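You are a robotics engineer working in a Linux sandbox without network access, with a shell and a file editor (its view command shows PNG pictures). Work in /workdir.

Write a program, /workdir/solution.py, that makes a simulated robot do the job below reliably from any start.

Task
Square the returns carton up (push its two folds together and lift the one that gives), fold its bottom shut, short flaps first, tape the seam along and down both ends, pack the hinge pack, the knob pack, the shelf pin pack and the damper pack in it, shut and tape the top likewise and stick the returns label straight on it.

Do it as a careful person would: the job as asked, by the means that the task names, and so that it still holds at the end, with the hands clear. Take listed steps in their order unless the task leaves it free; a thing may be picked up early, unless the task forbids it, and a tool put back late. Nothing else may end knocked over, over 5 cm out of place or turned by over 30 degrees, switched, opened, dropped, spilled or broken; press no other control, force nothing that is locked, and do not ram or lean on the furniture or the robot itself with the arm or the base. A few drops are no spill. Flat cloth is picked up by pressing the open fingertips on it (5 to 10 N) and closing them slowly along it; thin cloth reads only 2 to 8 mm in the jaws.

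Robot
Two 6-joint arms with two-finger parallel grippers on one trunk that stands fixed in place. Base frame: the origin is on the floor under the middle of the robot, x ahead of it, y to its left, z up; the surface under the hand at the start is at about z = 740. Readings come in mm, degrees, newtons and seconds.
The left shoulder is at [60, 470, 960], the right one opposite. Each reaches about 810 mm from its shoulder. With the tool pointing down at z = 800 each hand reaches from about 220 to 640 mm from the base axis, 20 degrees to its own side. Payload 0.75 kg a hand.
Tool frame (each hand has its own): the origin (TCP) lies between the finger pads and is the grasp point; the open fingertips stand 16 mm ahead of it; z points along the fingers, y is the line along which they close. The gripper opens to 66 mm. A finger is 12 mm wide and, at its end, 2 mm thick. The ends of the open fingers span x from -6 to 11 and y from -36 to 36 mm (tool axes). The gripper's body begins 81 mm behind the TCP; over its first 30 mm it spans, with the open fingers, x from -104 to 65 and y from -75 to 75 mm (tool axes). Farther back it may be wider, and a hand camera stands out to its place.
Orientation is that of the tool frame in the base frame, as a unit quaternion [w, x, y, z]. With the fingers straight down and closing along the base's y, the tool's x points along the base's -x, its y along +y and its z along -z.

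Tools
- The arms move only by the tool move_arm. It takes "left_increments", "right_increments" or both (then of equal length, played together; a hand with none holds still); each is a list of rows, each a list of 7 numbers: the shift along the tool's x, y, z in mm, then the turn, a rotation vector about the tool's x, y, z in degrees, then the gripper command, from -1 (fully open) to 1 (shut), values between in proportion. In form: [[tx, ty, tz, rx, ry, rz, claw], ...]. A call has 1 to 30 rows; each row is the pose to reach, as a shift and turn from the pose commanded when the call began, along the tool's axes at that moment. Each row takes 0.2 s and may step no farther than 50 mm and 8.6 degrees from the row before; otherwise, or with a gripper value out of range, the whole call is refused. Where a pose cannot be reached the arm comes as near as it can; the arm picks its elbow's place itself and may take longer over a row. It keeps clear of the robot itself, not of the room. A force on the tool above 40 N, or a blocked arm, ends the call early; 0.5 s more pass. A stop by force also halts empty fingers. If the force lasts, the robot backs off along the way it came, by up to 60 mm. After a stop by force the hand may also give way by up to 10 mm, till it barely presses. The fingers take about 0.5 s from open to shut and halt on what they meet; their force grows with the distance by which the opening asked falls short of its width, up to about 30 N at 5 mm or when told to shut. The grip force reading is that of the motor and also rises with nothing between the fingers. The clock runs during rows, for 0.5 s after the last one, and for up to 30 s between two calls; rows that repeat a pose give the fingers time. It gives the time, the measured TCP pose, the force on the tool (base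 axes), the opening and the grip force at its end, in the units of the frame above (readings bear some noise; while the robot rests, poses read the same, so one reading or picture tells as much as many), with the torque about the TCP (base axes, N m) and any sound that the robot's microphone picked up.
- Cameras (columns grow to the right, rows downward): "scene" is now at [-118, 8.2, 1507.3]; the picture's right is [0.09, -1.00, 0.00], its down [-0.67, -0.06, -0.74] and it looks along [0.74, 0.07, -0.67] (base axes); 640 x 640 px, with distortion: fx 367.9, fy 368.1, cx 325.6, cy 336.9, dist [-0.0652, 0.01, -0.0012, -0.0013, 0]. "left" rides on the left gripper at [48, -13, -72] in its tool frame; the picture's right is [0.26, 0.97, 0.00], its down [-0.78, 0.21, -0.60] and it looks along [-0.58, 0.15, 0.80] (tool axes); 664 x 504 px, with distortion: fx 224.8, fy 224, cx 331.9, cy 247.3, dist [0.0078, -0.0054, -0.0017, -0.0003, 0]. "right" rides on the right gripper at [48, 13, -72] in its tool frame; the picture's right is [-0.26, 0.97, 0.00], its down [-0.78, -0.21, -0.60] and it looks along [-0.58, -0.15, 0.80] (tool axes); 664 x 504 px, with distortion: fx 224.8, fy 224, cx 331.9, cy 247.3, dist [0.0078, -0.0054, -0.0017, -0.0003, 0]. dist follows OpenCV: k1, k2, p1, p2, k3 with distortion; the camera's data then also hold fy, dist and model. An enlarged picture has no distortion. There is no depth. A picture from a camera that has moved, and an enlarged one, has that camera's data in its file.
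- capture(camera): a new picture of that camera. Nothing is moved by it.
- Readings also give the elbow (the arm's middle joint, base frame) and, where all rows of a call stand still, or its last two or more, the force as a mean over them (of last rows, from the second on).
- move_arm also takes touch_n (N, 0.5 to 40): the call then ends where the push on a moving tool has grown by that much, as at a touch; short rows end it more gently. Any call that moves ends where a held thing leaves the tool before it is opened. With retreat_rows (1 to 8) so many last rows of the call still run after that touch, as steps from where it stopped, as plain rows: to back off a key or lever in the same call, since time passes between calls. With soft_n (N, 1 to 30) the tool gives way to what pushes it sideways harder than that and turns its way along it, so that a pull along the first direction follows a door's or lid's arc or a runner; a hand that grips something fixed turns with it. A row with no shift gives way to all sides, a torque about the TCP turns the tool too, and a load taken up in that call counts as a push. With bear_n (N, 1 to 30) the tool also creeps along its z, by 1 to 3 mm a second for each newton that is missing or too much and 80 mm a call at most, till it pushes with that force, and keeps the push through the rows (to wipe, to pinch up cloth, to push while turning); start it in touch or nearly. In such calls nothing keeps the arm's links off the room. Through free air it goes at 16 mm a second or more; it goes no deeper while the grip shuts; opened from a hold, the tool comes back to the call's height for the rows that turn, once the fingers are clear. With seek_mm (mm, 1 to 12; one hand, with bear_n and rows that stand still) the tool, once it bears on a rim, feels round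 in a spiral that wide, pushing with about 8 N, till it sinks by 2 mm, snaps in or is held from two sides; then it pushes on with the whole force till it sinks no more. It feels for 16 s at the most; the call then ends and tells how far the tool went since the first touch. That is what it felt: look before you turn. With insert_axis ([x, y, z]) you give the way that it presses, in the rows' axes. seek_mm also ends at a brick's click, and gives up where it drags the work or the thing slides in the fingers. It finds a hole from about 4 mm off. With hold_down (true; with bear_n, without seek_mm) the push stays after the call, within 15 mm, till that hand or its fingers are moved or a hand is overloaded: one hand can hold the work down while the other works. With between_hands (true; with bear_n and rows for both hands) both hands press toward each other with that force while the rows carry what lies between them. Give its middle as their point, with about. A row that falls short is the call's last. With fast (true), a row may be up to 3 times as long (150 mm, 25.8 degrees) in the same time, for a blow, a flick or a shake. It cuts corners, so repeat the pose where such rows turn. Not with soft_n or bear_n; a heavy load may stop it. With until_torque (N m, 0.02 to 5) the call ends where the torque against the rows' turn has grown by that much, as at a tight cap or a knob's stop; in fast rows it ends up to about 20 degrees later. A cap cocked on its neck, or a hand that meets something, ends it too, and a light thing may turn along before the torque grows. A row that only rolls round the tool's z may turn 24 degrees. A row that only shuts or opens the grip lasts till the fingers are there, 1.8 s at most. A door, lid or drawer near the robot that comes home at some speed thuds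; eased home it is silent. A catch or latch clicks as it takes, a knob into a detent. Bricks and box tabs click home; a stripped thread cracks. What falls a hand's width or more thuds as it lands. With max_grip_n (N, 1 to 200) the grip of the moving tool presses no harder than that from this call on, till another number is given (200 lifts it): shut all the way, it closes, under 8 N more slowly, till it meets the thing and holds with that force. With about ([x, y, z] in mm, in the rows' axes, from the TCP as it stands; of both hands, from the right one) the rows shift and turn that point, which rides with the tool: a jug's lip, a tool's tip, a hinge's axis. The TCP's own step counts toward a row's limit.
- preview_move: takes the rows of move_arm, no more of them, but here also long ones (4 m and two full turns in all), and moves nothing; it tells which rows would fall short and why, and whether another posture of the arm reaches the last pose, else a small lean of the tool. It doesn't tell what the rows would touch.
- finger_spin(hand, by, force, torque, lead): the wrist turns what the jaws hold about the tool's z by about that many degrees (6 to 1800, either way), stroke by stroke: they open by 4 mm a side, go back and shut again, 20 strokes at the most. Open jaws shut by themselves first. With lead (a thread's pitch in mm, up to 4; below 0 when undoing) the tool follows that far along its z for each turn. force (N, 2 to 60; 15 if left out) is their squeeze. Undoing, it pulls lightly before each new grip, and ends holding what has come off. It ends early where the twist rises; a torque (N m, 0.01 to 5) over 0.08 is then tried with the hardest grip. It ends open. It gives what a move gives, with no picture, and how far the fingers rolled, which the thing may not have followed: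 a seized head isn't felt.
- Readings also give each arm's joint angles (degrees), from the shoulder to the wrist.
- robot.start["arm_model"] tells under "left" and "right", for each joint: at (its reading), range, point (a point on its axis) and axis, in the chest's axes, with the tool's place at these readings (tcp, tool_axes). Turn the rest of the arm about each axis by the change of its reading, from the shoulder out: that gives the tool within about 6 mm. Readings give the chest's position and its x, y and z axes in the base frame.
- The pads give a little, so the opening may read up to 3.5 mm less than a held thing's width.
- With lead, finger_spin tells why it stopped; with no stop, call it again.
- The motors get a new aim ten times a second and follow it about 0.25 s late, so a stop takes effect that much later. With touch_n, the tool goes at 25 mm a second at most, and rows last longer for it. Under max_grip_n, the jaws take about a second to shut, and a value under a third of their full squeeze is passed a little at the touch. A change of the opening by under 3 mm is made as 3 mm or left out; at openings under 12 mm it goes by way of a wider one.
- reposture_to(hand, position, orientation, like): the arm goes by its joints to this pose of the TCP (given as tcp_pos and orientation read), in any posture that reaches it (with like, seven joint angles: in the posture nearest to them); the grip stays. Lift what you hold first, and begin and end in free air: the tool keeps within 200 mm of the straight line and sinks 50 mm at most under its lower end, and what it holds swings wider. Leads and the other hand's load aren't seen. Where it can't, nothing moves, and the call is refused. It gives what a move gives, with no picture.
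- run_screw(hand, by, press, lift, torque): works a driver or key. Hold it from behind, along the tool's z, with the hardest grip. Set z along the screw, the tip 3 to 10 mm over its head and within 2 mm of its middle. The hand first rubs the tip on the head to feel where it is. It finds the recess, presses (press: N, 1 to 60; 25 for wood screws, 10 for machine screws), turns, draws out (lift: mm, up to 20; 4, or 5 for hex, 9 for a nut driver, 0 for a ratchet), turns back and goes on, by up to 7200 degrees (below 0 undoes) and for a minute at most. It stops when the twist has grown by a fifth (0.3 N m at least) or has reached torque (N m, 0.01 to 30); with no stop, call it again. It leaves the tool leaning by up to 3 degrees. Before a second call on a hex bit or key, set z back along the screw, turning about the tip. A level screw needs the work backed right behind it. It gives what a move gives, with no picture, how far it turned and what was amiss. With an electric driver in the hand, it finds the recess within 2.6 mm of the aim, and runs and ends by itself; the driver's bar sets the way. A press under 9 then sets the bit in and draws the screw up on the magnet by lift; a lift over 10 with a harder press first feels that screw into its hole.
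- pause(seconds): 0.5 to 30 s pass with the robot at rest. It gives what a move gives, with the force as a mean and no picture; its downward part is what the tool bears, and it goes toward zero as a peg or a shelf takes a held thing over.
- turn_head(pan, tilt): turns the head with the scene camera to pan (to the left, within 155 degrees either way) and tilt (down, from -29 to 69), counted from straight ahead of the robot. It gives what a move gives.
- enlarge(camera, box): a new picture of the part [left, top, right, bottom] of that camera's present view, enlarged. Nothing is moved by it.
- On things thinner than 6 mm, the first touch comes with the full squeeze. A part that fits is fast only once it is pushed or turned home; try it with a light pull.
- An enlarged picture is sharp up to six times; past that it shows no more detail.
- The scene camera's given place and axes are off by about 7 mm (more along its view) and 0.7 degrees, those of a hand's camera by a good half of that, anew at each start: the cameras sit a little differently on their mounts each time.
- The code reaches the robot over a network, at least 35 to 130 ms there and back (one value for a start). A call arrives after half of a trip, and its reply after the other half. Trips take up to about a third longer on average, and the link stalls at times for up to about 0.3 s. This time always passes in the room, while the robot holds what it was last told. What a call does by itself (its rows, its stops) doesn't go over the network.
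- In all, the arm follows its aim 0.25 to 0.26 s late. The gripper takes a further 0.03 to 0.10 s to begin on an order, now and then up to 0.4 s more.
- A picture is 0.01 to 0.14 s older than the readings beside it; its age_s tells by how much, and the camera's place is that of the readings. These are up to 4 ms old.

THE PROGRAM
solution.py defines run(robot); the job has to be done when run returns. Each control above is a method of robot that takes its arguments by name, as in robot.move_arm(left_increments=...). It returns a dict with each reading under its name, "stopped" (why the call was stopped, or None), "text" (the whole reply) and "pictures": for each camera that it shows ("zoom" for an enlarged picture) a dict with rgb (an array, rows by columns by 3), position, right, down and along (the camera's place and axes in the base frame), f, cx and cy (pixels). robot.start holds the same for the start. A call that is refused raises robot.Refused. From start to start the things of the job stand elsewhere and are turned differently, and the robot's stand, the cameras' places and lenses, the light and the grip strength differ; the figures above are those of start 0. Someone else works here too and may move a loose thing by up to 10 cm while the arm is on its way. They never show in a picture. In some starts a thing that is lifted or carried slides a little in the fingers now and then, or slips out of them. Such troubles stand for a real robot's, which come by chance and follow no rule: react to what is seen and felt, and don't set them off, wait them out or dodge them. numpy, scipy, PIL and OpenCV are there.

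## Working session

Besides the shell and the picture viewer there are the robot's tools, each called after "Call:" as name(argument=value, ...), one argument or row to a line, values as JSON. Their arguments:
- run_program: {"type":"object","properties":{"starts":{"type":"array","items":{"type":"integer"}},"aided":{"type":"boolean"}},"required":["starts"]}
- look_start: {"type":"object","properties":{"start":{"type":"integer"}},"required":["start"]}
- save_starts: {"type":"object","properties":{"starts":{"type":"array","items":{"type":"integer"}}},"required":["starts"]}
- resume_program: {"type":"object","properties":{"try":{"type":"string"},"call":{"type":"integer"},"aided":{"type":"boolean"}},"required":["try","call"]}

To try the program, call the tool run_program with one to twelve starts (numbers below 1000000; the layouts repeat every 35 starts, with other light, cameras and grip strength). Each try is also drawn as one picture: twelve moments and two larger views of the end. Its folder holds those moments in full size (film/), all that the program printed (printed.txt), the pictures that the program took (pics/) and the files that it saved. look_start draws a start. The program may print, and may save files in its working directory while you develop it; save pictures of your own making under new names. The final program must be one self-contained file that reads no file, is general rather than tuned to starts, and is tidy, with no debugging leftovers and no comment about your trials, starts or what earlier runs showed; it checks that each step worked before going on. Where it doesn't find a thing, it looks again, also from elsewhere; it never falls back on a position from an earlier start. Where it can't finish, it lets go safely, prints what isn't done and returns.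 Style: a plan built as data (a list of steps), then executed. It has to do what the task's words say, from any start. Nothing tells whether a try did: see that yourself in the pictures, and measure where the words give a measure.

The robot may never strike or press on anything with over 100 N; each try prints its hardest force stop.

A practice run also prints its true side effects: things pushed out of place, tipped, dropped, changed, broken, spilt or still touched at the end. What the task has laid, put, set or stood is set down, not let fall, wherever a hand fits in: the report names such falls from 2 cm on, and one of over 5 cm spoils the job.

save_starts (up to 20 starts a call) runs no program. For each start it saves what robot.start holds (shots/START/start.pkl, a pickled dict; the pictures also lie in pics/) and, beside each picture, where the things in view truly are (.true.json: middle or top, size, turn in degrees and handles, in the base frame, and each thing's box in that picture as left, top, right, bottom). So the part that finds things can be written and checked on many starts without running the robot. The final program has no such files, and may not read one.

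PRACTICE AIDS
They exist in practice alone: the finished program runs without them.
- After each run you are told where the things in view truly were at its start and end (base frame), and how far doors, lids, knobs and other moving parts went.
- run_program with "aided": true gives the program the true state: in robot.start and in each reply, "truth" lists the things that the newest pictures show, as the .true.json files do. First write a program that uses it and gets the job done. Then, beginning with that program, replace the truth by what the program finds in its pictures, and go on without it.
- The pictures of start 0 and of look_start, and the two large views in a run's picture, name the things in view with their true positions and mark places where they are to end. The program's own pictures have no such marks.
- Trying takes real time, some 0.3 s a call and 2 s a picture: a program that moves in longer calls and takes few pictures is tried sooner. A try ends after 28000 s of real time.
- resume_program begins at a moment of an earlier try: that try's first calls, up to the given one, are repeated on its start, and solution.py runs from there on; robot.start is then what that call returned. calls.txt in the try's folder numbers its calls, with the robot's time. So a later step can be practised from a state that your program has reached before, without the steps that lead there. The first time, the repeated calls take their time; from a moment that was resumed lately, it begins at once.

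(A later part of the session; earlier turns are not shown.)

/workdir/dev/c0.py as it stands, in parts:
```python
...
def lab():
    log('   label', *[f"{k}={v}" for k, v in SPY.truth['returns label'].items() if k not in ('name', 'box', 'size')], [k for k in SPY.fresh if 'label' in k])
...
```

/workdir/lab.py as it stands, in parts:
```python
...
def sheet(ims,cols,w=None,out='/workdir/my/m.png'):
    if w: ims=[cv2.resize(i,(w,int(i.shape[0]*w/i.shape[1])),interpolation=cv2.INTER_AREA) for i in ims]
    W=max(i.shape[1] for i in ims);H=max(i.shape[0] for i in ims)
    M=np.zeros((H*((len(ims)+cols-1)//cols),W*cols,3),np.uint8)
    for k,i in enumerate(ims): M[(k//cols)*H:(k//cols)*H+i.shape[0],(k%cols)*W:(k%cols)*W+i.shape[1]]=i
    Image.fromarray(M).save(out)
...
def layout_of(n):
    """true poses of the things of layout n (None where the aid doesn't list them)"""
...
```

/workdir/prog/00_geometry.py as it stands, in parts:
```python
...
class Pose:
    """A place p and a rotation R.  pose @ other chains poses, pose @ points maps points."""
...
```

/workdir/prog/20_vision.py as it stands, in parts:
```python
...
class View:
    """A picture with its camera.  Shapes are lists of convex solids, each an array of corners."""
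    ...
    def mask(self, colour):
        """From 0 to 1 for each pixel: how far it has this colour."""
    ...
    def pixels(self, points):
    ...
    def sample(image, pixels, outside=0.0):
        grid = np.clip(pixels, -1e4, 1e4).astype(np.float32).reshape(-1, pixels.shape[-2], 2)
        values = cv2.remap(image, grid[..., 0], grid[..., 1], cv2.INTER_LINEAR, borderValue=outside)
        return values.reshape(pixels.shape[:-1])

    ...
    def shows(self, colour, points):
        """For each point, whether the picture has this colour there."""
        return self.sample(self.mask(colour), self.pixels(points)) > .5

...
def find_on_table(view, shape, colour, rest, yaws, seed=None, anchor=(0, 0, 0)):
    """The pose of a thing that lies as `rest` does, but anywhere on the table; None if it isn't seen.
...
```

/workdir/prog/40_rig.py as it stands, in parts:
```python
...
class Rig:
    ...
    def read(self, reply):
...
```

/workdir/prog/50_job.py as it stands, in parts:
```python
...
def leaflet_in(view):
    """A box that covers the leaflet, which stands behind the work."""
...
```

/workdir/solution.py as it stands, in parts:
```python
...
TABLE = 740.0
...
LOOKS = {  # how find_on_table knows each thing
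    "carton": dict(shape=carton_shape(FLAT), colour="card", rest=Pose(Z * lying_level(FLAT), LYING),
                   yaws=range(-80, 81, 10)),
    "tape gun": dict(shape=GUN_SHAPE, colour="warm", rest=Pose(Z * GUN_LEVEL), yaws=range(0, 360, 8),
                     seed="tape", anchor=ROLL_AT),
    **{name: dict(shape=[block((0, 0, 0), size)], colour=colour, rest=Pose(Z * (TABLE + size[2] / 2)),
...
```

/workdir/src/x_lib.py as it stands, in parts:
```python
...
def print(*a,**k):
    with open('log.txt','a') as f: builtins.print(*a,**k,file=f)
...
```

View /workdir/my/m.png

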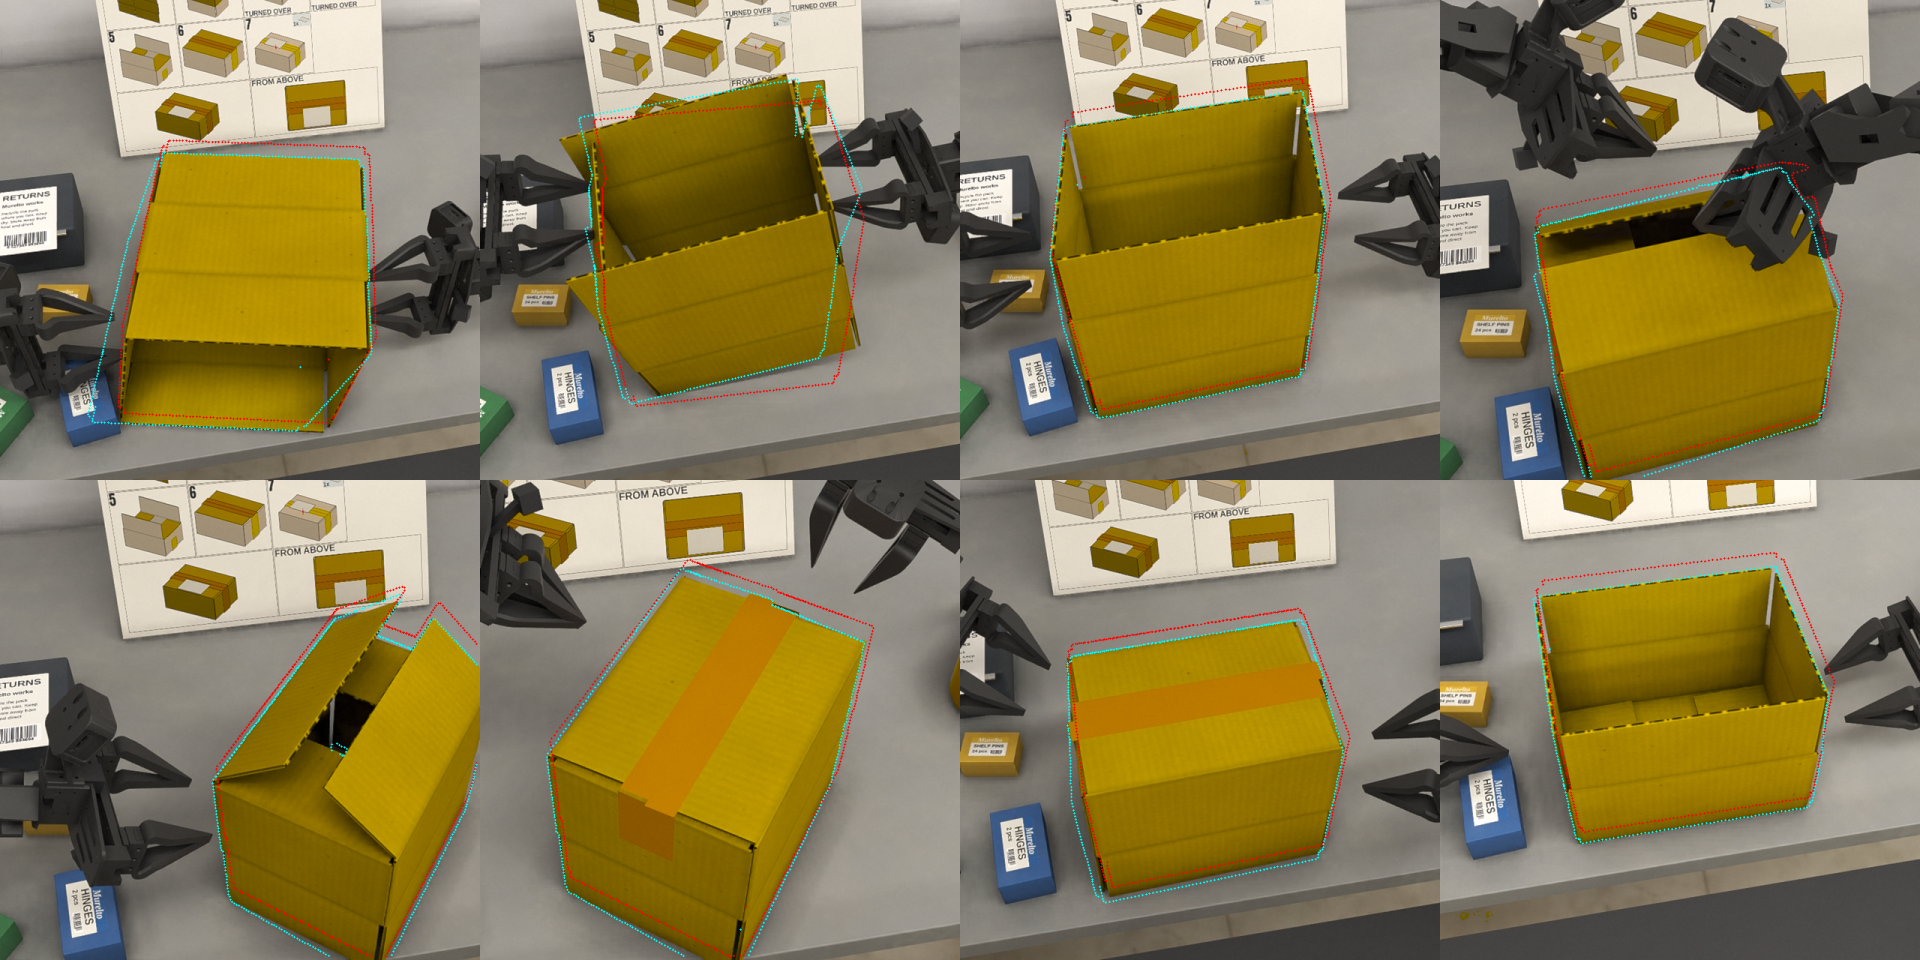

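```bash
cd /workdir && cat > ed.py <<'E'
def sub(f,a,b,n=1):
    import glob
    f=glob.glob(f'/workdir/prog/{f}*')[0] if not f.endswith('.py') else '/workdir/'+f
    s=open(f).read(); assert a in s,(f,a); assert n!=1 or s.count(a)==1,('many',f,a); open(f,'w').write(s.replace(a,b))
def between(f,a,z,b):
    """replaces from a up to (not including) z"""
    import glob
    f=glob.glob(f'/workdir/prog/{f}*')[0] if not f.endswith('.py') else '/workdir/'+f
    s=open(f).read(); i=s.index(a); j=s.index(z,i+1) if z else len(s); open(f,'w').write(s[:i]+b+s[j:])
E
python3 - <<'E'
from ed import *
between('20','''                plain = (self.saturation''','''            else:
                first''','''                table = self.pixels([(x, y, TABLE) for x in range(280, 620, 15) for y in range(-600, 330, 15)])
                value = self.sample(self.value * (self.saturation < .15), table)
                found = (self.saturation < .2) & (self.value > 1.2 * np.median(np.r_[value[value > .28], .5]))
''')
between('50','''    sheets = view.blobs''','''

def calibrate''','''    for front in range(620, 900, 10):
        if view.shows("white", [(front, y, TABLE) for y in range(-650, -150, 10)]).mean() > .2:
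            return [(Pose((front + 105, -300, TABLE + 150)), (200, 760, 300))]
    return []
''')
E
cat > /tmp/v.py <<'E'
exec(open('/workdir/lab.py').read())
ims=[]
for n in range(35):
    s=pickle.load(open(f'/workdir/shots/{n}/start.pkl','rb')); v=View(s['pictures']['scene']); L=layout_of(n)
    p=find_on_table(v,**LOOKS['label']); lf=leaflet_in(v)
    print(n,None if p is None else ((p.p-L['label'].p)[:2].round().tolist(),round(p.yaw-L['label'].yaw)),lf and int(lf[0][0].p[0]-105),end=' | ')
    if n in (0,1,3,12,16,23,30,26):
        c=v.pixels(L['label'].p).astype(int); im=v.rgb.copy(); im[v.mask('white')>.5,1]=0; ims.append(cv2.resize(im[c[1]-50:c[1]+50,c[0]-50:c[0]+150],None,fx=2,fy=2))
sheet(ims,4)
E
python3 /tmp/v.py
```

```text
0 ([-20.0, 3.0], 1) [] | 1 ([-9.0, 17.0], 1) [] | 2 None 690 | 3 ([-27.0, -2.0], -4) 630 | 4 None 750 | 5 ([-23.0, 10.0], -6) 810 | 6 ([12.0, -0.0], -1) 690 | 7 ([-2.0, 21.0], 0) 810 | 8 None 690 | 9 ([12.0, 5.0], 0) 700 | 10 ([14.0, 3.0], 1) 810 | 11 ([-341.0, -882.0], -92) 750 | 12 ([-19.0, 0.0], 0) 840 | 13 ([79.0, -458.0], -9) [] | 14 ([13.0, 9.0], 1) [] | 15 None 760 | 16 ([-9.0, -3.0], 1) 840 | 17 ([-2.0, -4.0], -11) 670 | 18 ([-9.0, -21.0], 62) 730 | 19 ([209.0, -989.0], -2) 700 | 20 ([-339.0, -834.0], 7) 680 | 21 ([-8.0, 15.0], -15) 690 | 22 None 670 | 23 ([-27.0, -7.0], 0) 660 | 24 None [] | 25 None 710 | 26 ([15.0, 0.0], 1) 760 | 27 None [] | 28 ([-12.0, 20.0], 30) 880 | 29 ([-14.0, 0.0], -30) [] | 30 ([-19.0, 9.0], -6) 880 | 31 None [] | 32 ([-12.0, 22.0], 1) [] | 33 None 720 | 34 ([4.0, -1.0], 1) 760 | 
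```

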